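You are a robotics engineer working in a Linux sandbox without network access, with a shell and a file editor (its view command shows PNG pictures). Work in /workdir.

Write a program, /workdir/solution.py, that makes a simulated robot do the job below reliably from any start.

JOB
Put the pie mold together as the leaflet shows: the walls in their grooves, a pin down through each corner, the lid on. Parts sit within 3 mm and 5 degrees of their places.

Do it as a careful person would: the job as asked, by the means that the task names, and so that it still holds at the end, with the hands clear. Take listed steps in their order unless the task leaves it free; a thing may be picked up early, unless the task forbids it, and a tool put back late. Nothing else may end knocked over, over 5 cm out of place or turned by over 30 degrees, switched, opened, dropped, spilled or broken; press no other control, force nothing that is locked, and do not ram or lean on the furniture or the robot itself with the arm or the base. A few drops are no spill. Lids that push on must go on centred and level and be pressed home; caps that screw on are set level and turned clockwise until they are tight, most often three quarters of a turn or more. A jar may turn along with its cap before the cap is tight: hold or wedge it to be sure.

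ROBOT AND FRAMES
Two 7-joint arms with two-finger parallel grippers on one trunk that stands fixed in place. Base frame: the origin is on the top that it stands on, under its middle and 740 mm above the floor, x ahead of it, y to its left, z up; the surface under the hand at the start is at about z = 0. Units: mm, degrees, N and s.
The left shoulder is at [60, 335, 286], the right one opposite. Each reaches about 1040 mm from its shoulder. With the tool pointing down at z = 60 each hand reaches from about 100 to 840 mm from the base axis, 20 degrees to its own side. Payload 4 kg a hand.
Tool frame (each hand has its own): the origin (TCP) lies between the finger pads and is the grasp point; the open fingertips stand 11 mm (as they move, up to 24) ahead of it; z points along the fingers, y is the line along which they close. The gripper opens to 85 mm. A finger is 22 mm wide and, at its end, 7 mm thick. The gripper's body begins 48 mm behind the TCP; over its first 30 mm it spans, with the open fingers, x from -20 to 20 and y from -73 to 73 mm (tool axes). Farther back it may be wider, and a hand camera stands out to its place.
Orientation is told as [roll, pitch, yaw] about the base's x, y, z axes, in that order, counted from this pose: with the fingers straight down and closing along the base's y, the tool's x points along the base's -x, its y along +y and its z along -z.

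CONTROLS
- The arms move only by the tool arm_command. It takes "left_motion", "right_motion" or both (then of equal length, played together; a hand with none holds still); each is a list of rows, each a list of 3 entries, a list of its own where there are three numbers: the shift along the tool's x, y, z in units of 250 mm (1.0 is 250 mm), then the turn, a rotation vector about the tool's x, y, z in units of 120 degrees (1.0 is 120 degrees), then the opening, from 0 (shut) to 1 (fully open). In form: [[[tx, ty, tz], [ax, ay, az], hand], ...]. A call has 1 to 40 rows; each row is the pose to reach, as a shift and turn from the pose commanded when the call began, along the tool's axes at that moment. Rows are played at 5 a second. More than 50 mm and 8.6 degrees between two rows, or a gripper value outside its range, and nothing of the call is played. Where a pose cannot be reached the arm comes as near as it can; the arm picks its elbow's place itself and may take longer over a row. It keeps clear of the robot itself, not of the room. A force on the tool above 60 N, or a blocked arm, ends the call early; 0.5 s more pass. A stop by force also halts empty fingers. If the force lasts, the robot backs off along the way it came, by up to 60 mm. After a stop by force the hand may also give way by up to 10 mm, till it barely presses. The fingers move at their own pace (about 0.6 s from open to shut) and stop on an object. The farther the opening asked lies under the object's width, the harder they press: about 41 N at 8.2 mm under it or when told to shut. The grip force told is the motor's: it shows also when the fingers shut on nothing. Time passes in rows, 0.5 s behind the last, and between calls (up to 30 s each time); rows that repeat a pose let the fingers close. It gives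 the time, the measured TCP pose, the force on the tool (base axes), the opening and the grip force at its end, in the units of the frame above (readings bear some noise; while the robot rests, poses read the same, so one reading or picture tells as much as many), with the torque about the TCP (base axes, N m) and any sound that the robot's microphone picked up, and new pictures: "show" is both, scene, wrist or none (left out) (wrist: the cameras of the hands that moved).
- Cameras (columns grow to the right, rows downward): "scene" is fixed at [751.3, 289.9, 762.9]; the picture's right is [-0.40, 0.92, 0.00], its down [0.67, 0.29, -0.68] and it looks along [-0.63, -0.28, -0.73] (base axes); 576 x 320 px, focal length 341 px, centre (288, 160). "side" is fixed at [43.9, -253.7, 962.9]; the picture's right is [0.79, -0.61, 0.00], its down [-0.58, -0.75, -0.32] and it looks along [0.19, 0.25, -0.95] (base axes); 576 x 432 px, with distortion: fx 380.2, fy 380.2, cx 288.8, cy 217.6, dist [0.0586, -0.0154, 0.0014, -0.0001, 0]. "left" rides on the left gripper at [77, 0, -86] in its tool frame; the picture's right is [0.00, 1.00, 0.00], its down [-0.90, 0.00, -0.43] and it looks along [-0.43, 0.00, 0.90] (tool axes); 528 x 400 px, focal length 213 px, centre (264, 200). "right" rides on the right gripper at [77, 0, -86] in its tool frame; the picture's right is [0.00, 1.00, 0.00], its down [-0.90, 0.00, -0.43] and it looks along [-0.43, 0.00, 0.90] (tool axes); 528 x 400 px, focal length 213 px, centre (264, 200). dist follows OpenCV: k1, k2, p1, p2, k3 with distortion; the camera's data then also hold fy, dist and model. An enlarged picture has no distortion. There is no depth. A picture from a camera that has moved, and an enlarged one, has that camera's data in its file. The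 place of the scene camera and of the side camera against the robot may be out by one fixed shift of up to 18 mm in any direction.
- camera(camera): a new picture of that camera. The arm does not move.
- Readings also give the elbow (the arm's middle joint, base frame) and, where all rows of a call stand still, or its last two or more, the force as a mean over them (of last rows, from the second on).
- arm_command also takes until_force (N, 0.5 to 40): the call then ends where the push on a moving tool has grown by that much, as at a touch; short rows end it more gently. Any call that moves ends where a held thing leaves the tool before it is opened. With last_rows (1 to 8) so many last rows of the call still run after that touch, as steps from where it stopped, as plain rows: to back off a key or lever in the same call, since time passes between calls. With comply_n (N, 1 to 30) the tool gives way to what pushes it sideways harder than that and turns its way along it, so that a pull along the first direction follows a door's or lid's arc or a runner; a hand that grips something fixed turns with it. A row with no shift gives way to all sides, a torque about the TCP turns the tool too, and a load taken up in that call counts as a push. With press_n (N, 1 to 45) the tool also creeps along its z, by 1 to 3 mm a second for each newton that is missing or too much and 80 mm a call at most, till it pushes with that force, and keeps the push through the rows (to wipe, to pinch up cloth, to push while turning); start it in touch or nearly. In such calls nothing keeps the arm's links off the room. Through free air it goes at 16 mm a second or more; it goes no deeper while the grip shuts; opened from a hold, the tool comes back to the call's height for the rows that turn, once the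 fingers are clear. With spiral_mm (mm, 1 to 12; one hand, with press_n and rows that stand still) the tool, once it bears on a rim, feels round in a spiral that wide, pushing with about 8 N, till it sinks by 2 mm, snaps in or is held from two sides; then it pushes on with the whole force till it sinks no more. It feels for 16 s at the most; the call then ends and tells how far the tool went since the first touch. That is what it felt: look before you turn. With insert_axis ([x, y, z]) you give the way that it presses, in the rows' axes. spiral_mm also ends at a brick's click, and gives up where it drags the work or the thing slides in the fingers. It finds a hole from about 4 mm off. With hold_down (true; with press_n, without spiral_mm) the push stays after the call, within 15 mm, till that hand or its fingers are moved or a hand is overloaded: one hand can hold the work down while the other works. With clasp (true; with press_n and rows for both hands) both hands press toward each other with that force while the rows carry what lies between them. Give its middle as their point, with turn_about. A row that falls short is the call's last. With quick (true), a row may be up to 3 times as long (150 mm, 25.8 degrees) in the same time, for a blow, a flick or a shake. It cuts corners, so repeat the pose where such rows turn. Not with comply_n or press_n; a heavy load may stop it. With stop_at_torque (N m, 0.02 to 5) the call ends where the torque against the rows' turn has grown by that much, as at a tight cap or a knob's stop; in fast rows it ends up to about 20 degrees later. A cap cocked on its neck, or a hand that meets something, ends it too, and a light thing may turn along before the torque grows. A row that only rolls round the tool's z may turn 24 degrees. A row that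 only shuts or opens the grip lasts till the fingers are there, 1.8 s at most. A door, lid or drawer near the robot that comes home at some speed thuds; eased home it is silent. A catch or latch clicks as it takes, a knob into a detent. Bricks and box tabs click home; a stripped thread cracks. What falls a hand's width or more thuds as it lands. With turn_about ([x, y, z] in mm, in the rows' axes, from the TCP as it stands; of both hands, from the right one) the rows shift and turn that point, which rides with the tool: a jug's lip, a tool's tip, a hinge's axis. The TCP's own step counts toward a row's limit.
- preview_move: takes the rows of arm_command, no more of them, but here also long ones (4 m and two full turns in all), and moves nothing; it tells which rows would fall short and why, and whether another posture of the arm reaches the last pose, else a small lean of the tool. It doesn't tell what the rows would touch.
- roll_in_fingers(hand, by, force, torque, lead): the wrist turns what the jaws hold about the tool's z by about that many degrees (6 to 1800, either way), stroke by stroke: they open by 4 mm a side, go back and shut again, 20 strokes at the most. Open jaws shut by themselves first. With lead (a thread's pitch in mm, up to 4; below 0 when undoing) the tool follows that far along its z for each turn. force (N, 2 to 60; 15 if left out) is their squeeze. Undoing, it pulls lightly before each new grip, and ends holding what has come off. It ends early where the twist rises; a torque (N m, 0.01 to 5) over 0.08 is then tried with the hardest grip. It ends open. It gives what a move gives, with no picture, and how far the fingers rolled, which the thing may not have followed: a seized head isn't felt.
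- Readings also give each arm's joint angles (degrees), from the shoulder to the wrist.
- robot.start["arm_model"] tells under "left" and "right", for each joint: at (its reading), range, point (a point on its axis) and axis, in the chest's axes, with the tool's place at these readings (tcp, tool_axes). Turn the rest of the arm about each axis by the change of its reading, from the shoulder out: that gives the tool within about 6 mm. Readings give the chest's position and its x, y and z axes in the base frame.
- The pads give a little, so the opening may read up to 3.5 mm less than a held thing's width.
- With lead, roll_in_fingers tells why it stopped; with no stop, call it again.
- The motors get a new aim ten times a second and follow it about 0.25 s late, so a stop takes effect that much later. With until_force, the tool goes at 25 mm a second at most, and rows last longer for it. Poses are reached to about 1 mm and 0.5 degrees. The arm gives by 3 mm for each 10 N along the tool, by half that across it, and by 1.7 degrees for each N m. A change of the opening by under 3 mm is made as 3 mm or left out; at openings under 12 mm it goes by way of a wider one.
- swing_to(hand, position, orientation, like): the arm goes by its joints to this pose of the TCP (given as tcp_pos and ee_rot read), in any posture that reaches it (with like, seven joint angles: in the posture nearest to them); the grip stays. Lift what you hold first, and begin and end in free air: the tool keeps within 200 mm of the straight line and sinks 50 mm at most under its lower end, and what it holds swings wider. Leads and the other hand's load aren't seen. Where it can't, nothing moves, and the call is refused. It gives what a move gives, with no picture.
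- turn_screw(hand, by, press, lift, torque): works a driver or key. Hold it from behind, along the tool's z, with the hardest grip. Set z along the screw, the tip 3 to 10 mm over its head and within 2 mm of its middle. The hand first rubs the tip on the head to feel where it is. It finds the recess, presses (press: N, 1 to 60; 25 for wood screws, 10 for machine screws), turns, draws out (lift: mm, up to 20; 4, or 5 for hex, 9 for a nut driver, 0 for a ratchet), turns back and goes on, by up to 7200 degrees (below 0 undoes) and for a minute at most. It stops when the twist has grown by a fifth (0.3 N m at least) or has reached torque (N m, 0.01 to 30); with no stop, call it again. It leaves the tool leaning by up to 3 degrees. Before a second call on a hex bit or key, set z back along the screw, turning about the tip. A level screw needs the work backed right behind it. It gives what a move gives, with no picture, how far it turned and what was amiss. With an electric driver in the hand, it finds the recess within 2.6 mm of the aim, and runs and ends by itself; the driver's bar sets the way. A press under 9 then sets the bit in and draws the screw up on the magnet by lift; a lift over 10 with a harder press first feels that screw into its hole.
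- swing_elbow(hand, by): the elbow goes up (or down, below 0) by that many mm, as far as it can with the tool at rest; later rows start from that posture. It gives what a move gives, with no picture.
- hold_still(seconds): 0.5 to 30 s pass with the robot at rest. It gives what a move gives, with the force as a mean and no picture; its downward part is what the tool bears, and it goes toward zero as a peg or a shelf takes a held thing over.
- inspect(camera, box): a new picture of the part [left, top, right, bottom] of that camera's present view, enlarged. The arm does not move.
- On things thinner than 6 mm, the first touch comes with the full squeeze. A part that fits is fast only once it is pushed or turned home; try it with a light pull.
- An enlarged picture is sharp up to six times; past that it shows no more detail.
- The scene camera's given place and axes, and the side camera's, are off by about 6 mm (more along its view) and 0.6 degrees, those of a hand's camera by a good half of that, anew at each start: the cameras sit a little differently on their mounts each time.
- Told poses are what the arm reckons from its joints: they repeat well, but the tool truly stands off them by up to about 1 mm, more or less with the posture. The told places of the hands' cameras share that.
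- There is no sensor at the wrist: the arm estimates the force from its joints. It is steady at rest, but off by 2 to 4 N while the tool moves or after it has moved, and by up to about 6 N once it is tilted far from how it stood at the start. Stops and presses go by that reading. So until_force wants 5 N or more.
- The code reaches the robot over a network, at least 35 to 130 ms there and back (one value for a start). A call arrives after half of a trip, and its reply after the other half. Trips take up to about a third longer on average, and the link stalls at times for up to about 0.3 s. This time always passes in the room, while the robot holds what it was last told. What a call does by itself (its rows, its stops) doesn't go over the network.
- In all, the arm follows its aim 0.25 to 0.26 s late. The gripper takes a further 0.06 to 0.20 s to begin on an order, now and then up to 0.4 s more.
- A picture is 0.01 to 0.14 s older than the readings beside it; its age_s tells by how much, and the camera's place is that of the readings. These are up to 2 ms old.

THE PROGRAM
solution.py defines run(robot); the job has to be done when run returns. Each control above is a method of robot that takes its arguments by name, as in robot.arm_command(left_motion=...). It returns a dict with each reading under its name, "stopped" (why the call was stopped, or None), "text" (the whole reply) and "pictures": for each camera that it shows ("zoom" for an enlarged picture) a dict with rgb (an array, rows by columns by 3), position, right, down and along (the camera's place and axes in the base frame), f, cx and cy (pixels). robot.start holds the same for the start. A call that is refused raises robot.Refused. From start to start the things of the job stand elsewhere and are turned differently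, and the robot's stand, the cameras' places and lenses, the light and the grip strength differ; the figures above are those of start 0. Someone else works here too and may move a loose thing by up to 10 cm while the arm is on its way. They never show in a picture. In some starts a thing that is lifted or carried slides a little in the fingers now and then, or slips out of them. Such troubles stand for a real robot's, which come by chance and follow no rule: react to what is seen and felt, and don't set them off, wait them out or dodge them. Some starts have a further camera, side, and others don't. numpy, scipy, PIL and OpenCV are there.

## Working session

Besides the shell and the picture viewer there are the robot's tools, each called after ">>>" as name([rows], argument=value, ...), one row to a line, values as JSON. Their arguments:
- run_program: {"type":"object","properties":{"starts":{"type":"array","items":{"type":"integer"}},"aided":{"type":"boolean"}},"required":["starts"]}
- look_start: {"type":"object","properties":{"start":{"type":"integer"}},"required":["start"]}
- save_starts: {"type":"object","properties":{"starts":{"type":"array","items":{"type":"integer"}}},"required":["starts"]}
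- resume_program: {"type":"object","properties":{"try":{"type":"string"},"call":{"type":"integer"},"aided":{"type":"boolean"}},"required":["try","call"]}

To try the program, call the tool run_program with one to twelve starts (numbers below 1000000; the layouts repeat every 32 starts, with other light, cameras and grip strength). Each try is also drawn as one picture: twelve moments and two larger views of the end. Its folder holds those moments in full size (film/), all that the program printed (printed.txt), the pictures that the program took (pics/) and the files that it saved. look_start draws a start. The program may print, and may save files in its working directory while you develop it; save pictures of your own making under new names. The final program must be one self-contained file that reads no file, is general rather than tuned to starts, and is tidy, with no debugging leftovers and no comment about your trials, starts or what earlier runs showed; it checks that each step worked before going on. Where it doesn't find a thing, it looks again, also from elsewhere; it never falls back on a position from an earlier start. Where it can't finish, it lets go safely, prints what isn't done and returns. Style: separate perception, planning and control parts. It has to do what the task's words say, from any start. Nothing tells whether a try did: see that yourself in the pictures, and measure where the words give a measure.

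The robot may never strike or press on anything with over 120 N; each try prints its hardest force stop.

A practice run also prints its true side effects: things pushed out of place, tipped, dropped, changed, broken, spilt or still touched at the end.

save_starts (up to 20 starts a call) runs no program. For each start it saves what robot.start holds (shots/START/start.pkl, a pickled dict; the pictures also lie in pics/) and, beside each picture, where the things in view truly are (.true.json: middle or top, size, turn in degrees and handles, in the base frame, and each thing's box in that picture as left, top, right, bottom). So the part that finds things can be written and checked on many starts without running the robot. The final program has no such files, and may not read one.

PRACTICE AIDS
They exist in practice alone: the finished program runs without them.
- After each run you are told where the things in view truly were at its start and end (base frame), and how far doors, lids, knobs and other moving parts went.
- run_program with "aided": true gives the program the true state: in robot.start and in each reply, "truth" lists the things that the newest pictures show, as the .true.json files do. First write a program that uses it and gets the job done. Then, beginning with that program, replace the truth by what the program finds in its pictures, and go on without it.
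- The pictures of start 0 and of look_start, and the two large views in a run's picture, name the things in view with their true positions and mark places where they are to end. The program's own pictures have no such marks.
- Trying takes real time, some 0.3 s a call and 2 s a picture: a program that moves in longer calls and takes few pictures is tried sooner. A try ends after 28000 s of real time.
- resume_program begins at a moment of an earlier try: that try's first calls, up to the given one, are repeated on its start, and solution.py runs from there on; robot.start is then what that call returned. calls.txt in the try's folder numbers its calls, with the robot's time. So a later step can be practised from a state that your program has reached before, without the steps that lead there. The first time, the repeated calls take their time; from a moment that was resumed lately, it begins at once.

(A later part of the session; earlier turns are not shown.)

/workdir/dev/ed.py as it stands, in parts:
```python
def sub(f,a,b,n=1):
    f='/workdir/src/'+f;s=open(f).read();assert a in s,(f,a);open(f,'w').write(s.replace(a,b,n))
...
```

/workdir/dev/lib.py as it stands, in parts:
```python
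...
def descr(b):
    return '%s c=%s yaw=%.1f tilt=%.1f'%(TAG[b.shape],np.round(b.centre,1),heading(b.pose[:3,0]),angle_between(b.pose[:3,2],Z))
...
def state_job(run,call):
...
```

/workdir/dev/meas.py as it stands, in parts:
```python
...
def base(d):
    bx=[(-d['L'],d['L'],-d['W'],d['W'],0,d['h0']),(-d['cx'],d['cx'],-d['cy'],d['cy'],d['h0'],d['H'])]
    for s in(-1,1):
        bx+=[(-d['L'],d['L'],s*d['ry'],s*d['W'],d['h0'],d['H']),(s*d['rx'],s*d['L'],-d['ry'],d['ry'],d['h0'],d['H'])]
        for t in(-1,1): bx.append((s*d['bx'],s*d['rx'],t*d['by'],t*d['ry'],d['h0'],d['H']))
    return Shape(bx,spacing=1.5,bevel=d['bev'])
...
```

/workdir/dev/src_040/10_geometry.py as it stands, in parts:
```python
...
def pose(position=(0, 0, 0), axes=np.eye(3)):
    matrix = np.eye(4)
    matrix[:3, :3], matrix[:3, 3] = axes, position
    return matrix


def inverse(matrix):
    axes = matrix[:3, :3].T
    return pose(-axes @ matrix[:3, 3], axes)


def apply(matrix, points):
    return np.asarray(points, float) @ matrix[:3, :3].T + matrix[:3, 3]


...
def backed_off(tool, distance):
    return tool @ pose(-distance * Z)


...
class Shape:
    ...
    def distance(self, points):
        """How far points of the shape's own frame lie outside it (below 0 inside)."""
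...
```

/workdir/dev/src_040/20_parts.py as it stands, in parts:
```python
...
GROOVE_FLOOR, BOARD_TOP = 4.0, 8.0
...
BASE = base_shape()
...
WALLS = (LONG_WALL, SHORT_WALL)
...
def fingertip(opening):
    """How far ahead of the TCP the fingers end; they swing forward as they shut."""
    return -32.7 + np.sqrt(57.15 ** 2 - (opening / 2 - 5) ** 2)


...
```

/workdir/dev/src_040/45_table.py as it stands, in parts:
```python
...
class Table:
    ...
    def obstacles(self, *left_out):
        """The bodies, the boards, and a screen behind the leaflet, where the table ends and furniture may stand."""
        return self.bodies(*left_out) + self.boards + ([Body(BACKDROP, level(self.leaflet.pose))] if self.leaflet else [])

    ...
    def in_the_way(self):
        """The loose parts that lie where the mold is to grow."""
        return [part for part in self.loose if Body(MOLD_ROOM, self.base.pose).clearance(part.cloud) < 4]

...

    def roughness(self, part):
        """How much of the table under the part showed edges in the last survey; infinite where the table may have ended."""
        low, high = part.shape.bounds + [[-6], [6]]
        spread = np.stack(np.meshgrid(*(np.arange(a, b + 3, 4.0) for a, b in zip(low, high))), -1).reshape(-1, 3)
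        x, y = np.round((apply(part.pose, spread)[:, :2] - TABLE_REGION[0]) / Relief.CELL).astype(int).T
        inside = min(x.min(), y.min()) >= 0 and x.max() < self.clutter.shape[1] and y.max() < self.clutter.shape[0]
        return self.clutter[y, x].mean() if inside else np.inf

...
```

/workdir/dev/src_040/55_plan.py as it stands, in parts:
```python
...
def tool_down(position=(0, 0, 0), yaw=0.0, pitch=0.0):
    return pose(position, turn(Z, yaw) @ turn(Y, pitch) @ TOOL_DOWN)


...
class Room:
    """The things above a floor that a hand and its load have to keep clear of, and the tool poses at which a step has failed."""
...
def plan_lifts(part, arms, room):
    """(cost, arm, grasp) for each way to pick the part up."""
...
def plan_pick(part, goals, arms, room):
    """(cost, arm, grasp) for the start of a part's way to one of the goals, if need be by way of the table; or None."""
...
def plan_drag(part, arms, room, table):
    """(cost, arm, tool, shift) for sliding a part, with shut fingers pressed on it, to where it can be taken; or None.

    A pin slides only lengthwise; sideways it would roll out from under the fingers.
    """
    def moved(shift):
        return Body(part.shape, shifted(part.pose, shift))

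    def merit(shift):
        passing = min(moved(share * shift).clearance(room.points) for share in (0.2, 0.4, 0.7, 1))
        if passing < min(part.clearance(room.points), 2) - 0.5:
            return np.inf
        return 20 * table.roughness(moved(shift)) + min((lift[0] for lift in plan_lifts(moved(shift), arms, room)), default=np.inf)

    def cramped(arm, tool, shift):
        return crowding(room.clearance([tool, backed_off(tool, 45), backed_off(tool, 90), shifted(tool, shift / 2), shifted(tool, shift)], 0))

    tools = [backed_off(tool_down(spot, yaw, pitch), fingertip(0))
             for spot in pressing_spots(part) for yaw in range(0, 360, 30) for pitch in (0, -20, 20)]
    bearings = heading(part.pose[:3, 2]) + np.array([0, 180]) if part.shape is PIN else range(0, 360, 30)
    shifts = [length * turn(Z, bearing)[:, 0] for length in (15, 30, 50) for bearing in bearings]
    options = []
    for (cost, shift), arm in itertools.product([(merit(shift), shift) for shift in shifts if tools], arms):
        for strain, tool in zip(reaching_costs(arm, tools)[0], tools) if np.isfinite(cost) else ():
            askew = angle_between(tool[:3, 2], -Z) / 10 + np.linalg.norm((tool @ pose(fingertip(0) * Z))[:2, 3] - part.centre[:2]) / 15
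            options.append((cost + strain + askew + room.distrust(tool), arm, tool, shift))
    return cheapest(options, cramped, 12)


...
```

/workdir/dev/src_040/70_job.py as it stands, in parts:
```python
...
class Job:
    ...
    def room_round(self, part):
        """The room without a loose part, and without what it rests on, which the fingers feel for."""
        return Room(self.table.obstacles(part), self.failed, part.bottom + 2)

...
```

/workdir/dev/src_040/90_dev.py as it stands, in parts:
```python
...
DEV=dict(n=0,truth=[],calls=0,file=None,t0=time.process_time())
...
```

```bash
cd /workdir; W=170 dev/L 162 | grep -E "fit|set down|SETBACK|DROP|drag|sits|exit|grip|wipe|refresh" | head -150
```

```text
60 fit long 0.56 [325.1 440.1 37.5] yaw=-60.8 lean=4.7 <[0.1 0.1 -0.5] 0 t5> left 1.6
68 refresh long 0.68 [325.4 440.1 38.9] yaw=-60.9 lean=5.2 <[0.4 0.1 0.9] 0 t5>
78 grip left 2.9 [-0.1 -0.8 0.2]
78 exit [0. 0. 9.]
125 sits long 0.71 [307.7 83.2 37.1] yaw=-105.4 lean=0.1 <[0.7 0.2 0.1] -0 t0> [-0.1 -0.1 0.1] 0.1
125 fit long 0.53 [294.9 304.8 41.6] yaw=180.0 lean=0.4 <[-0.1 0.8 0.6] -0 t0> left 3.4
135 refresh long 0.65 [295.2 304.4 41.3] yaw=179.9 lean=0.2 <[0.2 0.4 0.3] -0 t0>
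146 grip left 2.9 [-0.4 -0.2 0.6]
146 exit [0. 0. 9.]
194 sits long 0.65 [307.5 83.4 35.8] yaw=-105.5 lean=0.4 <[0.5 0.4 -1.2] -0 t0> [0. -0.1 -0.6] 0.6
194 sits long 0.65 [229.3 105.2 36.3] yaw=74.6 lean=0.4 <[-0.7 0.2 -0.7] -0 t0> [0.2 0.2 -0.3] 0.3
194 fit short 0.57 [251.9 -291.4 6.1] yaw=-166.3 lean=80.1 <[-0.1 -0.4 -0.9] -0 t80> left 3.4
203 refresh short 0.71 [253. -291.7 7.] yaw=-166.1 lean=79.5 <[1. -0.7 -0.] -0 t80>
213 grip left 75.6 [1. -1.4 0.9]
213 exit [0. 0. 9.]
231 grip right 2.9 [0.4 1.6 0.6]
237 DROP short right [316.3 70.4 198.4]
302 sits long 0.14 [307.3 84.6 29.3] yaw=-104.7 lean=4.8 <[0.3 1.6 -7.7] 0 t0> [-0.8 1.1 -7.8] 7.8
302 sits long 0.59 [229.3 105. 37.5] yaw=74.8 lean=0.7 <[0.3 -0. 0.5] -0 t0> [-0.5 0.2 0.4] 0.6
311 refresh long 0.27 [296.7 87.5 22.5] yaw=65.3 lean=28.6 <[-10.3 4.5 -14.5] 170 t0>
319 refresh long 0.25 [294.8 82.9 16.1] yaw=-105.9 lean=148.0 <[-12.2 -0.1 -20.9] -1 t0>
328 refresh long 0.58 [270.5 94. 13.7] yaw=-105.3 lean=90.1 <[0.5 0. -0.3] -0 t90>
336 refresh short 0.76 [306.7 104.8 20.6] yaw=-110.4 lean=88.4 <[-0.3 0.8 0.6] -0 t88>
336 fit short 0.76 [306.7 104.8 20.6] yaw=-110.4 lean=88.4 <[-0.3 0.8 0.6] -0 t88> left 33.7
344 refresh short 0.74 [306.7 104.8 20.5] yaw=-110.3 lean=88.5 <[-0.3 0.8 0.5] -0 t88>
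357 grip left 75.6 [1.3 -0.9 0.2]
357 exit [0. 0. 9.]
374 grip right 2.9 [-1. 1.5 0.3]
376 set down at [374. 30. 0.] 89.99999999999999
389 fit long 0.58 [270.5 94. 13.7] yaw=-105.3 lean=90.1 <[0.5 0. -0.3] -0 t90> right 200.0
398 refresh long 0.64 [270.1 93.5 13.8] yaw=-105.4 lean=89.6 <[0.1 -0.5 -0.2] -0 t90>
398 SETBACK a long wall cannot be taken 
461 sits long 0.28 [239.5 142.1 35.7] yaw=74.3 lean=1.1 <[10.5 37.1 -1.3] -1 t0> [-0.1 -0.2 -1.] 1.0
469 refresh long 0.32 [238.3 136.5 36.3] yaw=74.2 lean=1.2 <[9.3 31.5 -0.7] -1 t0>
477 refresh long 0.41 [238. 136.5 36.6] yaw=74.6 lean=0.1 <[9. 31.5 -0.4] -0 t0>
477 sits long 0.41 [238. 136.5 36.6] yaw=74.6 lean=0.1 <[9. 31.5 -0.4] -0 t0> [-1.6 -5.8 -0.2] 0.2
485 refresh long 0.70 [270.4 93.8 13.6] yaw=-105.4 lean=89.9 <[0.4 -0.2 -0.4] -0 t90>
493 refresh long 0.35 [238.2 136.3 36.6] yaw=74.6 lean=0.9 <[9.2 31.3 -0.4] -0 t0>
501 refresh long 0.42 [237.9 136.4 36.7] yaw=74.7 lean=0.3 <[8.9 31.4 -0.3] -0 t0>
501 sits long 0.42 [237.9 136.4 36.7] yaw=74.7 lean=0.3 <[8.9 31.4 -0.3] -0 t0> [-1.7 -5.9 -0.1] 0.3
501 fit long 0.70 [270.4 93.8 13.6] yaw=-105.4 lean=89.9 <[0.4 -0.2 -0.4] -0 t90> left 200.0
509 refresh long 0.67 [270.5 93.6 13.8] yaw=-105.4 lean=90.0 <[0.5 -0.4 -0.2] -0 t90>
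509 sits long 0.42 [237.9 136.4 36.7] yaw=74.7 lean=0.3 <[8.9 31.4 -0.3] -0 t0> [-1.7 -5.9 -0.1] 0.3
509 SETBACK a long wall cannot be taken 
572 refresh long 0.61 [229.2 105.5 37.1] yaw=74.6 lean=0.2 <[0.2 0.5 0.1] -0 t0>
595 refresh long 0.60 [228.9 105.7 36.8] yaw=74.6 lean=0.2 <[-0.1 0.7 -0.2] -0 t0>
603 refresh long 0.64 [270.1 93.9 14.2] yaw=-105.3 lean=89.6 <[0.1 -0.1 0.2] -0 t90>
603 fit long 0.60 [228.9 105.7 36.8] yaw=74.6 lean=0.2 <[-0.1 0.7 -0.2] -0 t0> right 1.4
611 refresh long 0.62 [228.9 105.7 36.9] yaw=74.5 lean=0.2 <[-0.1 0.7 -0.1] -1 t0>
624 grip right 2.9 [-1.6 0. 2.2]
624 exit [0. 0. 9.]
625 set down at [174. 170. 0.] 89.99999999999999
627 DROP long right [174.4 170.3 169.4]
691 refresh long 0.70 [270.5 93.5 13.5] yaw=-105.4 lean=90.1 <[0.5 -0.5 -0.5] -0 t90>
691 fit long 0.70 [270.5 93.5 13.5] yaw=-105.4 lean=90.1 <[0.5 -0.5 -0.5] -0 t90> left 200.0
699 refresh long 0.71 [270.7 93.6 13.8] yaw=-105.4 lean=90.1 <[0.7 -0.4 -0.2] -0 t90>
699 SETBACK a long wall cannot be taken 
753 fit long 0.60 [143.6 164.6 8.6] yaw=89.5 lean=90.7 <[-1.4 0.6 -1.4] 1 t90> right 6.6
764 refresh long 0.68 [144.4 164.5 9.5] yaw=89.4 lean=90.2 <[-0.6 0.5 -0.5] 0 t90>
777 grip right 66.1 [-0.4 1. -0.5]
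777 exit [0. 0. 9.]
796 grip left 2.9 [0.7 -1. 0.5]
888 sits long 0.67 [236.6 101.8 37.5] yaw=74.6 lean=0.4 <[0.6 -0.2 0.5] -0 t0> [-0.3 -0.3 0.] 0.2
888 fit lid 0.70 [356.5 -154.8 24.9] yaw=90.1 lean=1.0 <[-0.5 0.2 0.9] 0 t0> left 15.8
897 refresh lid 0.77 [357.6 -154.5 23.9] yaw=90.1 lean=0.8 <[0.6 0.5 -0.1] 0 t0>
907 grip left 23.9 [-1.1 0.3 1.7]
907 exit [0. 0. 9.]
908 set down at [130. -70. 0.] -90.00000000000003
920 fit long 0.40 [404.9 -134. 33.1] yaw=-90.6 lean=6.5 <[94.9 -216. -10.9] 14 t0> left 3.0
929 refresh long 0.35 [409.4 -136.4 11.7] yaw=89.2 lean=153.3 <[99.4 -218.4 -32.3] -166 t0>
937 refresh long 0.26 [408.9 -132.2 36.5] yaw=90.1 lean=176.2 <[98.9 -214.2 -7.5] -165 t0>
937 SETBACK a long wall is not where it seemed 
1000 sits long 0.66 [236. 101.9 36.5] yaw=74.4 lean=0.3 <[-0. -0.1 -0.5] -1 t0> [0.1 -0.4 -0.4] 0.4
1009 refresh long 0.67 [284.9 89.7 13.6] yaw=-105.1 lean=90.0 <[-0.1 -0.3 -0.4] -0 t90>
1009 fit long 0.67 [284.9 89.7 13.6] yaw=-105.1 lean=90.0 <[-0.1 -0.3 -0.4] -0 t90> left 200.0
1017 refresh long 0.69 [285. 89.6 13.9] yaw=-105.1 lean=90.1 <[-0. -0.4 -0.1] -0 t90>
1017 SETBACK a long wall cannot be taken 
1080 sits long 0.68 [235.8 102. 36.3] yaw=74.3 lean=0.4 <[-0.2 0. -0.7] -1 t0> [0.1 -0.4 -0.6] 0.6
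1089 refresh long 0.69 [284.9 89.7 13.6] yaw=-105.1 lean=90.0 <[-0.1 -0.3 -0.4] -0 t90>
1089 fit long 0.69 [284.9 89.7 13.6] yaw=-105.1 lean=90.0 <[-0.1 -0.3 -0.4] -0 t90> left 200.0
1097 refresh long 0.69 [285.1 89.9 13.5] yaw=-105.1 lean=90.0 <[0.1 -0.1 -0.5] -0 t90>
1097 fit long 0.68 [235.8 102. 36.3] yaw=74.3 lean=0.4 <[-0.2 0. -0.7] -1 t0> left 1.4
1105 refresh long 0.63 [236.5 102.1 36.8] yaw=74.5 lean=0.3 <[0.5 0.1 -0.2] -1 t0>
1105 sits long 0.63 [236.5 102.1 36.8] yaw=74.5 lean=0.3 <[0.5 0.1 -0.2] -1 t0> [0.9 -0.3 -0.] 0.7
1116 grip left 2.9 [-1. -1.4 2.1]
1116 exit [0. 0. 9.]
1117 set down at [250. -306. 0.] 180.0
1183 refresh long 0.69 [285.1 89.7 13.4] yaw=-105.2 lean=89.6 <[0.1 -0.3 -0.6] -0 t90>
1183 fit long 0.69 [285.1 89.7 13.4] yaw=-105.2 lean=89.6 <[0.1 -0.3 -0.6] -0 t90> left 200.0
1191 refresh long 0.69 [285.1 89.8 14.2] yaw=-105.2 lean=89.7 <[0.1 -0.2 0.2] -0 t90>
1191 drag long 0.69 [285.1 89.8 14.2] yaw=-105.2 lean=89.7 <[0.1 -0.2 0.2] -0 t90> right [-13. -8. 0.] [285. 90. 34.] [0. 0. -1.]
1201 wipe [274.4 85.1 34.7] [2.8 4.1 8.6] clock: 1879.3
1203 fit long 0.69 [272.1 82.3 14.2] yaw=-105.2 lean=89.7 <[-7.9 -6.7 0.2] -2 t90> right 18.3
1212 refresh long 0.67 [279.9 89.2 14.] yaw=-103.2 lean=89.7 <[-0.1 0.2 0.] -0 t90>
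1212 SETBACK a long wall cannot be taken 
1275 refresh long 0.70 [280.3 89.3 13.6] yaw=-103.2 lean=89.9 <[0.3 0.3 -0.4] -0 t90>
1275 fit long 0.70 [280.3 89.3 13.6] yaw=-103.2 lean=89.9 <[0.3 0.3 -0.4] -0 t90> left 200.0
1283 refresh long 0.70 [280. 89. 13.6] yaw=-103.2 lean=89.9 <[0. 0. -0.4] -0 t90>
1283 SETBACK a long wall cannot be taken 
1351 fit long 0.53 [249.8 -311.6 32.6] yaw=-179.0 lean=1.2 <[-0.2 0.4 -0.4] -0 t0> left 3.0
1362 refresh long 0.68 [251.2 -312. 33.5] yaw=-178.9 lean=0.4 <[1.2 -0. 0.5] 0 t0>
1372 grip left 2.9 [1.1 -0.8 1.3]
1372 exit [0. 0. 9.]
1375 DROP long left [264.9 -190.6 169.3]
1440 refresh long 0.71 [280. 89.3 13.7] yaw=-103.3 lean=89.9 <[0. 0.3 -0.3] -0 t90>
1440 fit long 0.71 [280. 89.3 13.7] yaw=-103.3 lean=89.9 <[0. 0.3 -0.3] -0 t90> left 200.0
1448 refresh long 0.72 [280.2 89.4 13.7] yaw=-103.2 lean=89.9 <[0.2 0.4 -0.3] -0 t90>
1448 SETBACK a long wall cannot be taken 
1516 fit long 0.56 [250.2 -308.5 33.] yaw=-178.7 lean=0.8 <[-0.8 0.5 0.] 0 t0> right 3.1
1525 refresh long 0.66 [251.3 -308.5 33.1] yaw=-178.6 lean=0.1 <[0.3 0.5 0.1] 0 t0>
1535 grip right 2.9 [-2. 1.3 0.9]
1535 exit [0. 0. 9.]
1618 SETBACK a long wall does not go in 
1681 refresh long 0.67 [292.2 87.4 13.6] yaw=-105.8 lean=89.6 <[0.2 0.4 -0.4] 0 t90>
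1681 set down at [133. 153. 0.] 135.0
1695 fit long 0.67 [292.2 87.4 13.6] yaw=-105.8 lean=89.6 <[0.2 0.4 -0.4] 0 t90> right 200.0
1705 refresh long 0.69 [292.2 87.9 14.2] yaw=-105.8 lean=89.6 <[0.2 0.9 0.2] 0 t90>
1705 SETBACK a long wall cannot be taken 
1767 refresh long 0.67 [292.5 87.7 13.8] yaw=-105.8 lean=89.8 <[0.5 0.7 -0.2] 0 t90>
1767 fit long 0.67 [292.5 87.7 13.8] yaw=-105.8 lean=89.8 <[0.5 0.7 -0.2] 0 t90> left 200.0
1775 refresh long 0.68 [292.3 87.4 13.9] yaw=-105.8 lean=89.8 <[0.3 0.4 -0.1] 0 t90>
1775 SETBACK a long wall cannot be taken 
1843 fit long 0.66 [129.4 151. 32.5] yaw=134.9 lean=0.5 <[-0.6 -0. -0.5] -0 t0> right 1.8
1852 refresh long 0.68 [129.2 150.9 33.1] yaw=135.1 lean=0.7 <[-0.8 -0.1 0.1] 0 t0>
1862 grip right 2.9 [0.2 1. 2.6]
1862 exit [0. 0. 9.]
1865 DROP long right [259.1 97.5 160.7]
1930 refresh long 0.68 [277.6 98.1 25.3] yaw=81.8 lean=76.6 <[-14.4 11.1 11.3] -172 t90>
1930 fit long 0.68 [277.6 98.1 25.3] yaw=81.8 lean=76.6 <[-14.4 11.1 11.3] -172 t90> right 7.3
1941 refresh long 0.64 [277.7 98.1 25.1] yaw=81.8 lean=75.1 <[-14.3 11.1 11.1] -172 t90>
1951 grip right 66.1 [-2.4 2.1 1.]
1951 exit [0. 0. 9.]
1967 grip left 2.9 [1.2 -1. 3.1]
2015 sits long 0.68 [243.9 101.4 37.1] yaw=74.6 lean=0.5 <[-0.1 -0.6 0.1] 1 t0> [-0.2 -0.3 -0.1] 0.3
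2015 fit long 0.38 [450. -141.2 86.9] yaw=-92.4 lean=83.6 <[-45. -84.2 -199.1] -32 t31> left 200.0
2023 refresh long 0.34 [454.1 -137.1 72.] yaw=87.3 lean=94.0 <[-40.9 -80.1 -214.] 147 t31>
2031 refresh long 0.32 [451.8 -135.9 76.1] yaw=87.5 lean=89.5 <[-43.2 -78.9 -209.9] 148 t31>
2031 SETBACK a long wall is not where it seemed 
```

```bash
cd /workdir; ls runs/040_start177/state_* | tr '\n' ' '; echo; ls runs/040_start162/state_* | tr '\n' ' '; echo; python dev/q.py 040_start177 023 2>&1 | tail -5; cat dev/q.py
```

```text
runs/040_start177/state_0063.z runs/040_start177/state_0085.z runs/040_start177/state_0143.z runs/040_start177/state_0165.z runs/040_start177/state_0212.z runs/040_start177/state_0256.z runs/040_start177/state_0358.z runs/040_start177/state_0405.z runs/040_start177/state_0418.z runs/040_start177/state_0489.z runs/040_start177/state_0509.z runs/040_start177/state_0572.z runs/040_start177/state_0651.z runs/040_start177/state_0721.z runs/040_start177/state_0791.z runs/040_start177/state_0867.z runs/040_start177/state_0890.z runs/040_start177/state_0935.z runs/040_start177/state_1007.z runs/040_start177/state_1087.z runs/040_start177/state_1095.z runs/040_start177/state_1114.z runs/040_start177/state_1126.z runs/040_start177/state_1205.z runs/040_start177/state_1226.z runs/040_start177/state_1313.z runs/040_start177/state_1385.z runs/040_start177/state_1466.z runs/040_start177/state_1474.z runs/040_start177/state_1493.z runs/040_start177/state_1504.z runs/040_start177/state_1525.z runs/040_start177/state_1602.z runs/040_start177/state_1622.z runs/040_start177/state_1667.z runs/040_start177/state_1738.z runs/040_start177/state_1817.z runs/040_start177/state_1825.z runs/040_start177/state_1844.z runs/040_start177/state_1856.z runs/040_start177/state_1877.z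 runs/040_start177/state_1896.z runs/040_start177/state_1914.z runs/040_start177/state_1933.z 
runs/040_start162/state_0060.z runs/040_start162/state_0079.z runs/040_start162/state_0125.z runs/040_start162/state_0147.z runs/040_start162/state_0194.z runs/040_start162/state_0233.z runs/040_start162/state_0336.z runs/040_start162/state_0376.z runs/040_start162/state_0389.z runs/040_start162/state_0501.z runs/040_start162/state_0603.z runs/040_start162/state_0625.z runs/040_start162/state_0691.z runs/040_start162/state_0753.z runs/040_start162/state_0798.z runs/040_start162/state_0888.z runs/040_start162/state_0908.z runs/040_start162/state_0920.z runs/040_start162/state_1009.z runs/040_start162/state_1089.z runs/040_start162/state_1097.z runs/040_start162/state_1117.z runs/040_start162/state_1183.z runs/040_start162/state_1203.z runs/040_start162/state_1275.z runs/040_start162/state_1351.z runs/040_start162/state_1373.z runs/040_start162/state_1440.z runs/040_start162/state_1516.z runs/040_start162/state_1536.z runs/040_start162/state_1681.z runs/040_start162/state_1695.z runs/040_start162/state_1767.z runs/040_start162/state_1843.z runs/040_start162/state_1863.z runs/040_start162/state_1930.z runs/040_start162/state_1969.z runs/040_start162/state_2015.z 
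exec(open('/workdir/dev/lib.py').read())
run=sys.argv[1];ims=[]
for n in sys.argv[2:]:
    f=glob.glob(rundir(run)+'/%03d_*.pkl'%int(n))
    views,b,o,T=load_snap(f[0])
    for v in views: ims.append(draw(v,b,o))
mont(ims,min(3,len(ims)))
```

View /workdir/dev/m.png

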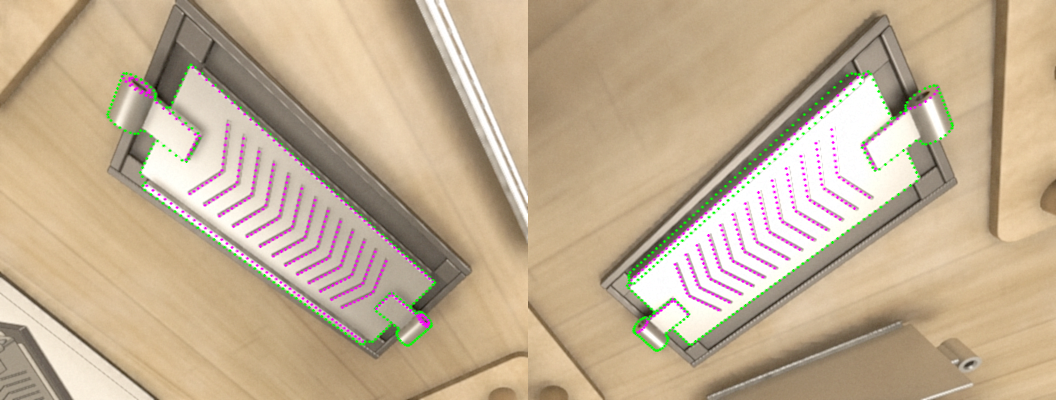

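```bash
cd /workdir; cat > dev/t1.py <<'EOF'
exec(open('/workdir/dev/lib.py').read())
for run,call in (('040_start177',418),('040_start177',1007),('040_start162',389),('040_start162',691),('040_start162',1183)):
    job,T=state_job(run,call);t=job.table
    for part in t.in_the_way():
        print(run,call,descr(part),'bottom %.1f'%part.bottom,'placed',len(t.placed))
        for floor in (part.bottom+2,BOARD_TOP+2):
            room=Room(t.obstacles(part),[],floor)
            lifts=plan_lifts(part,job.arms,room)
            print('   floor %.1f'%floor,len(lifts),min([l[0] for l in lifts],default=None))
EOF
python dev/t1.py; grep -n "phantoms\|barriers\|def likenesses" -A0 src/*.py
```

```text
040_start177 418 long c=[269.6  67.7  14. ] yaw=-74.9 tilt=89.6 bottom 4.0 placed 0
   floor 6.0 0 None
   floor 10.0 142 2.023097816077687
040_start177 1007 long c=[269.6  66.8  14.2] yaw=-74.9 tilt=89.5 bottom 4.2 placed 1
   floor 6.2 0 None
   floor 10.0 0 None
040_start162 389 long c=[270.5  94.   13.7] yaw=-105.3 tilt=90.1 bottom 4.2 placed 1
   floor 6.2 0 None
   floor 10.0 0 None
040_start162 691 long c=[270.5  93.5  13.5] yaw=-105.4 tilt=90.1 bottom 3.9 placed 0
   floor 5.9 0 None
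   floor 10.0 124 2.241562257251389
040_start162 1183 long c=[285.1  89.7  13.4] yaw=-105.2 tilt=89.6 bottom 3.6 placed 0
   floor 5.6 0 None
   floor 10.0 136 2.7990348488914107
src/40_search.py:191:def likenesses(body, others):
--
src/40_search.py:196:def barriers(body, known):
--
src/40_search.py:231:            for other in barriers(body, known) if other.clearance(cloud) < 0]
--
src/40_search.py:336:def search(shape, views, region, known, count=1, hints=(), phantoms=()):
--
src/40_search.py:339:    What looks like one of the phantoms, which a close look did not find, counts for less.
--
src/40_search.py:342:        return body.match * min(1, 0.3 + shows_grey(views, body, known)) - 0.1 * likenesses(body, phantoms)
--
src/40_search.py:348:        guesses = [body for body in guesses if not any(overlap(body, other) for other in barriers(body, known))]
--
src/45_table.py:16:        self.boards, self.sockets, self.loose, self.phantoms, self.placed = [], [], [], [], {}
--
src/45_table.py:180:                found = search(shape, views, TABLE_REGION, self.bodies(), self.missing(shape, held), hints, self.phantoms)
--
src/45_table.py:215:        self.phantoms.append(part)
--
src/70_job.py:233:        elif self.table.placed and part in self.table.in_the_way() and likenesses(part, self.table.phantoms):
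--
src/70_job.py:236:            self.table.phantoms.append(part)
--
src/70_job.py:251:            table.phantoms = []
```

```bash
cd /workdir; sed -n '/^def likenesses/,$p' src/40_search.py | head -150; sed -n '/^class Body/,/^class Chain/p' src/10_geometry.py | head -70
```

```text
def likenesses(body, others):
    """How many of the others are of the body's kind and at its spot."""
    return sum(other.shape is body.shape and np.linalg.norm(other.centre - body.centre) < 8 for other in others)


def barriers(body, known):
    """The known bodies that a body cannot share room with: a pin goes into a socket, an upright wall into the base."""
    hollow = (SOCKET, BASE) if body.shape in WALLS and body.lean < 15 else (SOCKET,)
    return [other for other in known if other is not body and other.shape not in hollow]


def lies_on(upper, lower):
    """Whether one part would be in the way of lifting another; if each seems to be, the higher one is."""
    def covers(first, second):
        cloud = second.cloud[(second.shape.cloud[:, 2] > PIN_SHAFT) | (second.shape is not PIN)]
        return first.hides(cloud + 2 * Z, second.centre + 1e4 * Z).mean() > 0.025

    return upper is not lower and covers(upper, lower) and (upper.centre[2] > lower.centre[2] or not covers(lower, upper))


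def distinct(bodies, count, rivals=1):
    """The first count of the bodies, with no more than rivals of them in the same room."""
    chosen = []
    for body in bodies:
        if len(chosen) < count and sum(overlap(body, other) for other in chosen) < rivals:
            chosen.append(body)
    return chosen


def before_leaflet(points, known):
    """Whether the points are neither a drawing on the leaflet nor beyond it, where the table ends."""
    return all((LEAFLET.distance(apply(inverse(other.pose), points)) < 5).mean() < 0.2
               and apply(inverse(level(other.pose)), points)[:, 1].max() < BACKDROP.bounds[0, 1]
               for other in known if other.shape is LEAFLET)


def plausible(body, known):
    """Whether the body rests on or near the table without cutting through it or the known bodies."""
    cloud = body.cloud
    cuts = [(other.shape.distance(apply(inverse(other.pose), cloud)) < min(-1.2, 2 - other.shape.spacing / 2)).mean()
            for other in barriers(body, known) if other.clearance(cloud) < 0]
    return -12 < cloud[:, 2].min() < 92 and sum(cuts) < 0.03 and before_leaflet(cloud, known)


def shows_grey(views, body, others):
    """The share of a body that looks grey. Upright steel mirrors the wood, so only what lies flat is judged."""
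    if body.shape not in (BASE, LID) and not (body.shape in WALLS and body.lean > 45):
        return 1.0
    points, shares = body.cloud[::11], []
    for view in best_views(views, body, 5, others):
        x, y = view.project(points[view.sees(points, others)])[0].round().astype(int).T
        shares += list(view.grey[y, x])
    return np.mean(shares) if shares else 0.0


def fit_load(load, pads, views, others, slides=()):
    """The load where views show it in the fingers. If slides are given, it may have slid down by one of them or tipped."""
    pin, spin, steady = load.shape is PIN, 3.0 if load.shape is LID else 0.2, len(slides) == 0
    across = unit(pads[:3, 1] * [1, 1, 0])
    upright = pose(pads[:3, 3], np.stack([np.cross(across, Z), across, Z], 1))

    def fit(slide, tip, along, down, pitch):
        body = Body(load.shape, twisted_about(load.pose, np.concatenate([-slide * Z, tip * across]), pads[:3, 3]))
        belief = Belief(body.pose, (0.1 if pin and not steady else along, 0.25, down, 0.3, 0.05 if pin else pitch, spin), upright)
        adjust([body], views, belief, [*np.geomspace(1.6, 0.3, 7), 0.3, 0.25, 0.25], others, trust_size=not pin)
        body.match = edge_match(views, [body], 0.35, others, count=300)[0]
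        return body

    if steady:
        return fit(0, 0, 1.5, 0.2, 0.3)
    held = fit(0, 0, 1.0, 0.7, 0.6)
    moved = [fit(slide, 0, 1.2, 6, 0.7) for slide in slides]
    moved += [fit(0, tip, 1.2, 2, 5) for tip in (-15, -10, -5, 5, 10, 15) if not pin]
    moved = [body for body in moved if (load.centre - body.centre)[2] < max(slides) + 3]
    best = max([held, *moved], key=lambda body: body.match)
    shift, swivel = np.linalg.norm(best.centre - held.centre), gap(best.pose, held.pose)[1]
    log("   load held %.2f" % held.match, "slid", [("%.2f" % b.match, "%.1f" % (b.centre - load.centre)[2]) for b in moved])  # DEV
    return best if shift > 2.5 or swivel > 2 or best.match > held.match + 0.04 else held


def fit_point(pin, pads, view):
    """Tips a held pin between the pads until its point lies where the view shows it."""
    axis, across = pin.pose[:3, 2], pads[:3, 1]
    across = across * np.sign(np.cross(across, axis) @ (view.eye - pin.centre))
    toward = np.cross(across, axis)
    point = pose(pin.pose[:3, 3], np.stack([toward, across, axis], 1))
    points, along = apply(point, PIN_POINT.edges[:, :3]), PIN_POINT.edges[:, 3:6] @ point[:3, :3].T
    normals = unit(view.project(points + 0.1 * along)[0] - view.project(points)[0])[:, ::-1] * [-1, 1]
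    twists = np.array([[0, 0, 0, *(tip * across + lean * toward)] for tip in np.arange(-10, 10, 0.1) for lean in np.arange(-1, 1.05, 0.1)])
    moved = (points - pads[:3, 3]) @ Rotation.from_rotvec(twists[:, 3:], degrees=True).as_matrix().transpose(0, 2, 1) + pads[:3, 3]
    strength = view.edge_strength(view.project(moved)[0], normals)
    sure = strength / (strength + 8 * view.grain)
    cone, right = PIN_POINT.edges[:, 0] > 0, PIN_POINT.edges[:, 1] > 0
    fits = np.prod([sure[:, chosen].mean(1) for chosen in (cone & right, cone & ~right, ~cone)], 0) ** (1 / 3)
    fits /= 1 + (np.linalg.norm(twists, axis=1) / 12) ** 2
    best = twists[fits.argmax()]
    log("   point %.1f %.1f %.2f" % (best[3:] @ across, best[3:] @ toward, fits.max()), "second %.2f" % fits[np.abs((twists - best)[:, 3:] @ across) > 1].max())  # DEV
    if fits.max() > 0.2:
        pin.pose = twisted_about(pin.pose, best, pads[:3, 3])


def fit_mouth(mouth, view, others):
    """Shifts the mouth of a bore, level with the table, onto its picture. Tells whether it shows there."""
    belief = Belief(mouth.pose, (1.7, 1.7, 0.01, 0.01, 0.01, 0.01))
    shake_into_place([mouth], [view], belief, (1.0, 0.6, 0.4, 0.3), others)
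    adjust([mouth], [view], belief, (0.4, 0.3, 0.2, 0.2), others)
    log("   bore", (mouth.pose - belief.anchor)[:2, 3].round(1), "%.2f" % edge_match([view], [mouth], 0.3, others)[0])  # DEV
    return edge_match([view], [mouth], 0.3, others)[0] > 0.35


def flipped(body):
    """The poses in which a wall fills the same room the other way round."""
    return [Body(body.shape, twisted_about(body.pose, np.concatenate([np.zeros(3), 180 * axis]), body.centre)) for axis in body.pose[:3, :3].T]


def rough_belief(body, wide=1.0):
    """How far a thing on the table may truly be from a rough pose."""
    across, spin = 3 * wide, 200 / body.shape.radius * wide
    if body.shape not in (*NAMES, LEAFLET):
        return Belief(level(body.pose), (across, across, 1.0, 0.25, 0.25, spin))
    if body.shape is PIN:
        head, sink = pose(apply(body.pose, PIN_HEAD_MIDDLE * Z)), body.pose[2, 3] - BOARD_TOP
        if body.lean < 30 and -15 < sink < 6:
            return Belief(shifted(body.pose, -sink * Z), (across, across, 0.1, 1.5, 1.5, 6), head)
        return Belief(body.pose, (across, across, across, 6, 6, 6), head)
    lean = {LEAFLET: 0.7, LID: 2.5 + min(body.lean, 20) / 4}.get(body.shape, 6.0) * wide
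    return Belief(body.pose, (across, across, across, lean, lean, spin), pose(body.centre))


def polish(body, views, others, belief=None, finest=1.0):
    """Fits a roughly placed body to the views and notes how well it matches."""
    belief = belief or rough_belief(body)
    views = best_views(views, body, 6, others) if len(views) > 4 else views
    shake_into_place([body], views, belief, np.geomspace(3.5, 1.3 * finest, 7), others)
    adjust([body], views, belief, finest * np.array([1.5, 1.2, 1, 1, 1]), others)
    body.match = edge_match(views, [body], 1.2 * finest, others)[0]
    return body


def right_way_round(body, views, others, finest=1.0):
    """The best fit of a wall among the ways round that it may be."""
    rivals = [polish(rival, views, others, finest=finest) for rival in flipped(body)] if body.shape in WALLS else []
    return max([body, *rivals], key=lambda rival: rival.match)


def search(shape, views, region, known, count=1, hints=(), phantoms=()):
    """Up to count bodies of this shape in the region, the likeliest first, leaving out the known ones.

    What looks like one of the phantoms, which a close look did not find, counts for less.
    """
```

```bash
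cd /workdir; cat > dev/e.py <<'EOF'
exec(open('/workdir/dev/ed.py').read())
sub('45_table.py','''    def roughness(self, part):''','''    def ground(self, part):
        """The height of what a loose part rests on. On the base that is its top, though the part may reach into a groove."""
        over_base = BASE.distance(apply(inverse(self.base.pose), part.centre * [1, 1, 0] + 2 * Z)[None])[0] < 0
        return max(part.bottom, BOARD_TOP) if over_base and part.bottom > 2 else part.bottom

    def roughness(self, part):''')
sub('70_job.py','''Room(self.table.obstacles(part), self.failed, part.bottom + 2)''','''Room(self.table.obstacles(part), self.failed, self.table.ground(part) + 2)''')
sub('55_plan.py','''    A pin slides only lengthwise; sideways it would roll out from under the fingers.
    """
''','''    A pin slides only lengthwise; sideways it would roll out from under the fingers. A wall caught in a groove does not slide.
    """
''')
sub('55_plan.py','''    tools = [backed_off(tool_down(spot, yaw, pitch), fingertip(0))
''','''    if part.shape in WALLS and part.bottom < table.ground(part) - 2:
        return None
    tools = [backed_off(tool_down(spot, yaw, pitch), fingertip(0))
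''')
EOF
python dev/e.py; python dev/lint.py; cat src/90_dev.py; cat dev/build.py
cat > dev/t1.py <<'EOF'
exec(open('/workdir/dev/lib.py').read())
for run,call in (('040_start177',418),('040_start177',1007),('040_start162',389),('040_start162',691),('040_start162',1183)):
    job,T=state_job(run,call);t=job.table
    for part in t.in_the_way():
        room=job.room_round(part)
        way=plan_pick(part,[],job.arms,room)
        print(run,call,descr(part),'ground %.1f'%t.ground(part),'placed',len(t.placed),way and (round(way[0],1),way[1].name,(part.pose@way[2].tool)[:3,3],(part.pose@way[2].tool)[:3,2]),plan_drag(part,job.arms,room,t))
EOF
python dev/t1.py
```

```text
undefined set()
unused ['run', 'persistent_id', 'persistent_load']
attrs {'__dict__', 'CELL', 'STOREY'}
import pickle, time
np.set_printoptions(suppress=True,precision=2,linewidth=200)
TAG={BASE:'base',LONG_WALL:'long',SHORT_WALL:'short',LID:'lid',PIN:'pin',LEAFLET:'leaf'}
TRUE={BASE:'pie mold base',LONG_WALL:'long mold wall',SHORT_WALL:'short mold wall',LID:'pie mold lid',PIN:'corner pin',LEAFLET:'leaflet'}
DEV=dict(n=0,truth=[],calls=0,file=None,t0=time.process_time())
def dev_start(robot):
    for side in ('left','right'):
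        if side not in robot.start['pictures']: robot.start['pictures'][side]=robot.camera(camera=side)['pictures'][side]
    DEV.update(n=0,truth=robot.start.get('truth') or [],calls=0,file=open('log.txt','w'))
    for name in ('arm_command','hold_still','swing_to','inspect','preview_move','swing_elbow','camera'):
        def wrap(f):
            def g(**k):
                r=f(**k);DEV['calls']+=1
                for t in r.get('truth') or []:
                    same=[o for o in DEV['truth'] if o['name']==t['name']]
                    DEV['truth']=[o for o in DEV['truth'] if not(o['name']==t['name'] and np.linalg.norm(np.array(o['centre'])-t['centre'])<25)]+[t]
                return r
            return g
        try: setattr(robot,name,wrap(getattr(robot,name)))
        except Exception as e: print('wrap',e)
def log(*a):
    if DEV['file']: print('%4d %3.0f'%(DEV['calls'],time.process_time()-DEV['t0']),*a,file=DEV['file'],flush=True)
def descr(b):
    s='%s %.2f %s yaw=%.1f lean=%.1f'%(TAG[b.shape],b.match,np.round(b.centre,1),heading(b.pose[:3,0]),b.lean)
    ts=[t for t in DEV['truth'] if t['name']==TRUE[b.shape]]
    if ts and b.shape is not LEAFLET:
        t=min(ts,key=lambda t:np.linalg.norm(b.centre-t['centre']))
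        dy=(heading(b.pose[:3,0])-t['yaw'])%360-180
        if b.shape in (BASE,LID): dy=(dy+90)%180-90
        s+=' <%s %.0f t%d>'%(np.round(b.centre-t['centre'],1),0 if b.shape is PIN else dy,t['tilt'])
    return s
def pack(views):
    shots=list(dict.fromkeys(v.shot for v in views))
    return dict(shots=[dict(told=s.pose,hand=[(b.pose,0,round(-2*b.shape.high[5][1])) for b in s.hand[:1]]) for s in shots],
      views=[dict(png=cv2.imencode('.png',v.rgb)[1],f=v.focal,cx=v.middle[0]+.5,cy=v.middle[1]+.5,shot=shots.index(v.shot)) for v in views])
SHAPES={v:k for k,v in globals().items() if isinstance(v,Shape)}
def packb(bodies): return [(SHAPES.get(b.shape),b.pose,b.match) for b in bodies if b.shape in SHAPES]
def dump(name,views,job):
    DEV['n']+=1
    pickle.dump(dict(pack(views),extra=dict(truth=DEV['truth'],bodies=packb(job.table.bodies()))),open('%03d_%s.pkl'%(DEV['n'],name),'wb'))
    log('mounts',*[a.camera[:3,3] for a in job.arms])
def snap(name,views,bodies,others):
    DEV['n']+=1
    pickle.dump(dict(pack(views),extra=dict(truth=DEV['truth'],bodies=packb(bodies),others=packb([o for o in others if o not in bodies]))),open('%03d_%s.pkl'%(DEV['n'],name),'wb'))
    log('   snap',DEV['n'],name)

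import io, base64, zlib
RESUME=None
class _P(pickle.Pickler):
    def persistent_id(self,o):
        if isinstance(o,Shape): return ('S',SHAPES[o])
        if isinstance(o,Place): return ('P',PLACES.index(o))
        if isinstance(o,type) and o.__name__ in ('Body','Grasp'): return ('S',o.__name__)
class _U(pickle.Unpickler):
    def persistent_load(self,p): return globals()[p[1]] if p[0]=='S' else PLACES[p[1]]
def _flat(o):
    if isinstance(o,(Body,Grasp)): return ('OBJ',type(o).__name__,_flat(o.__dict__))
    if isinstance(o,dict): return {k:_flat(v) for k,v in o.items()}
    if isinstance(o,list): return [_flat(v) for v in o]
    return o
def _unflat(o):
    if isinstance(o,tuple) and len(o)==3 and isinstance(o[0],str) and o[0]=='OBJ':
        x=object.__new__(globals()[o[1]]);x.__dict__.update(_unflat(o[2]));return x
    if isinstance(o,dict): return {k:_unflat(v) for k,v in o.items()}
    if isinstance(o,list): return [_unflat(v) for v in o]
    return o
def keep(job):
    st=dict(table=job.table.__dict__,arms=[{k:v for k,v in a.__dict__.items() if k not in ('robot','chain')} for a in job.arms],calls=DEV['calls'],truth=DEV['truth'])
    for a in st['arms']: a['reading']={k:v for k,v in a['reading'].items() if k not in ('pictures','truth')}
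    f=io.BytesIO();_P(f).dump(_flat(st))
    open('state_%04d.z'%DEV['calls'],'wb').write(zlib.compress(f.getvalue()))
def load_state(raw): return _unflat(_U(io.BytesIO(zlib.decompress(raw))).load())
def dev_restore(job):
    if not RESUME: return False
    st=load_state(base64.b64decode(RESUME))
    job.table.__dict__.update(st['table'])
    for a,s in zip(job.arms,st['arms']): a.__dict__.update(s)
    DEV['calls']=st['calls']+2;DEV['truth']=st['truth']
    job.work();job.finish()
    return True
import sys,glob
final=len(sys.argv)>1 and sys.argv[1]=='final'
res=None
if len(sys.argv)>1 and sys.argv[1]=='resume':
    import base64
    res=base64.b64encode(open('/workdir/runs/%s/state_%04d.z'%(sys.argv[2],int(sys.argv[3])),'rb').read()).decode();del sys.argv[1:4]
files=[f for f in sorted(glob.glob('/workdir/src/*.py')) if not(final and 'dev' in f)]+([] if final else sys.argv[1:])
parts=[open(f).read().strip('\n') for f in files]
text='\n\n\n'.join(parts)+'\n'
if res: text+='RESUME=%r\n'%res
if final: text=''.join(l for l in text.splitlines(True) if not l.rstrip().endswith('# DEV'))
open('/workdir/solution.py','w').write(text)
compile(text,'solution.py','exec');print(len(text.splitlines()),'lines')
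040_start177 418 long c=[269.6  67.7  14. ] yaw=-74.9 tilt=89.6 ground 8.0 placed 0 (np.float64(17.0), 'left', array([277.35,  38.64,  19.67]), array([-0.01,  0.  , -1.  ])) None
040_start177 1007 long c=[269.6  66.8  14.2] yaw=-74.9 tilt=89.5 ground 8.0 placed 1 None None
040_start162 389 long c=[270.5  94.   13.7] yaw=-105.3 tilt=90.1 ground 8.0 placed 1 None None
040_start162 691 long c=[270.5  93.5  13.5] yaw=-105.4 tilt=90.1 ground 8.0 placed 0 (np.float64(17.2), 'left', array([262.41,  64.57,  19.19]), array([ 0.,  0., -1.])) None
040_start162 1183 long c=[285.1  89.7  13.4] yaw=-105.2 tilt=89.6 ground 8.0 placed 0 (np.float64(17.8), 'left', array([277.16,  60.74,  19.24]), array([-0.01,  0.  , -1.  ])) None
```

```bash
cd /workdir; cat > dev/x_cap2.py <<'EOF'
_step_cap=Job.step
def _step2(self):
    if DEV['calls']>1000: raise RuntimeError('practice cap')
    _step_cap(self)
Job.step=_step2
EOF
python dev/build.py resume 040_start162 389 dev/x_cap2.py; sed -n '385,394p' runs/040_start162/calls.txt | cut -c1-120; ls runs | grep -i "03[0-9]_" | grep -v start | head
```

```text
2595 lines
385 570.7 s arm_command
386 572.5 s arm_command
387 574.3 s arm_command
388 575.8 s arm_command
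389 576.8 s arm_command
390 580.0 s arm_command
391 580.1 s preview_move
392 582.2 s arm_command
393 583.4 s hold_still
394 583.5 s inspect
```

>>> resume_program(try="040_start162", call=389, aided=true)

```text
start 162: the program crashed; ended at 1403 s after 619 calls; force stops 0; side effects: none; picture: runs/041_start162/film.png
truly, at the start (base frame, mm): pie mold base middle [269.0, 94.0, 4.0], turned -105.0 degrees; long mold wall middle [295.0, 304.0, 41.0], turned 0.0 degrees; short mold wall middle [252.0, -291.0, 7.0], turned 14.0 degrees; long mold wall middle [325.0, 440.0, 38.0], turned 119.0 degrees; short mold wall middle [80.0, -183.0, 33.0], turned -16.0 degrees; corner pin middle [226.0, 241.0, 42.0], turned -90.0 degrees; corner pin middle [291.0, 241.0, 42.0], turned -90.0 degrees; corner pin middle [211.0, -79.0, 42.0], turned -90.0 degrees; corner pin middle [276.0, -79.0, 42.0], turned -90.0 degrees; pie mold lid middle [357.0, -155.0, 24.0], turned -90.0 degrees; leaflet middle [537.0, -28.0, 133.0], turned -92.0 degrees; mold parts board middle [295.0, -150.0, 17.0], turned -90.0 degrees; mold parts board middle [295.0, 310.0, 17.0], turned -90.0 degrees
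truly, at the end (base frame, mm): pie mold base middle [269.0, 94.0, 4.0], turned -105.0 degrees; long mold wall middle [229.0, 105.0, 37.0], turned -105.0 degrees; short mold wall middle [371.0, 30.0, 33.0], turned -90.0 degrees; long mold wall middle [270.0, 94.0, 14.0], turned 75.0 degrees; short mold wall middle [80.0, -183.0, 33.0], turned -16.0 degrees; corner pin middle [226.0, 241.0, 42.0], turned -90.0 degrees; corner pin middle [291.0, 241.0, 42.0], turned -90.0 degrees; corner pin middle [211.0, -81.0, 42.0], turned 106.0 degrees; corner pin middle [276.0, -81.0, 42.0], turned 0.0 degrees; pie mold lid middle [357.0, -155.0, 24.0], turned -90.0 degrees; mold parts board middle [295.0, -150.0, 17.0], turned -90.0 degrees; leaflet middle [537.0, -28.0, 133.0], turned -92.0 degrees; mold parts board middle [295.0, 310.0, 17.0], turned -90.0 degrees
setback: a long wall cannot be taken
a long wall does not sit in its place
Traceback (most recent call last):
  File "solution.py", line 2501, in run
    if dev_restore(job): return  # DEV
       ~~~~~~~~~~~^^^^^
  File "solution.py", line 2586, in dev_restore
    job.work();job.finish()
    ~~~~~~~~^^
  File "solution.py", line 2476, in work
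    self.step()
    ~~~~~~~~~^^
  File "solution.py", line 2592, in _step2
    if DEV['calls']>1000: raise RuntimeError('practice cap')
                          ^^^^^^^^^^^^^^^^^^^^^^^^^^^^^^^^^^
RuntimeError: practice cap
```

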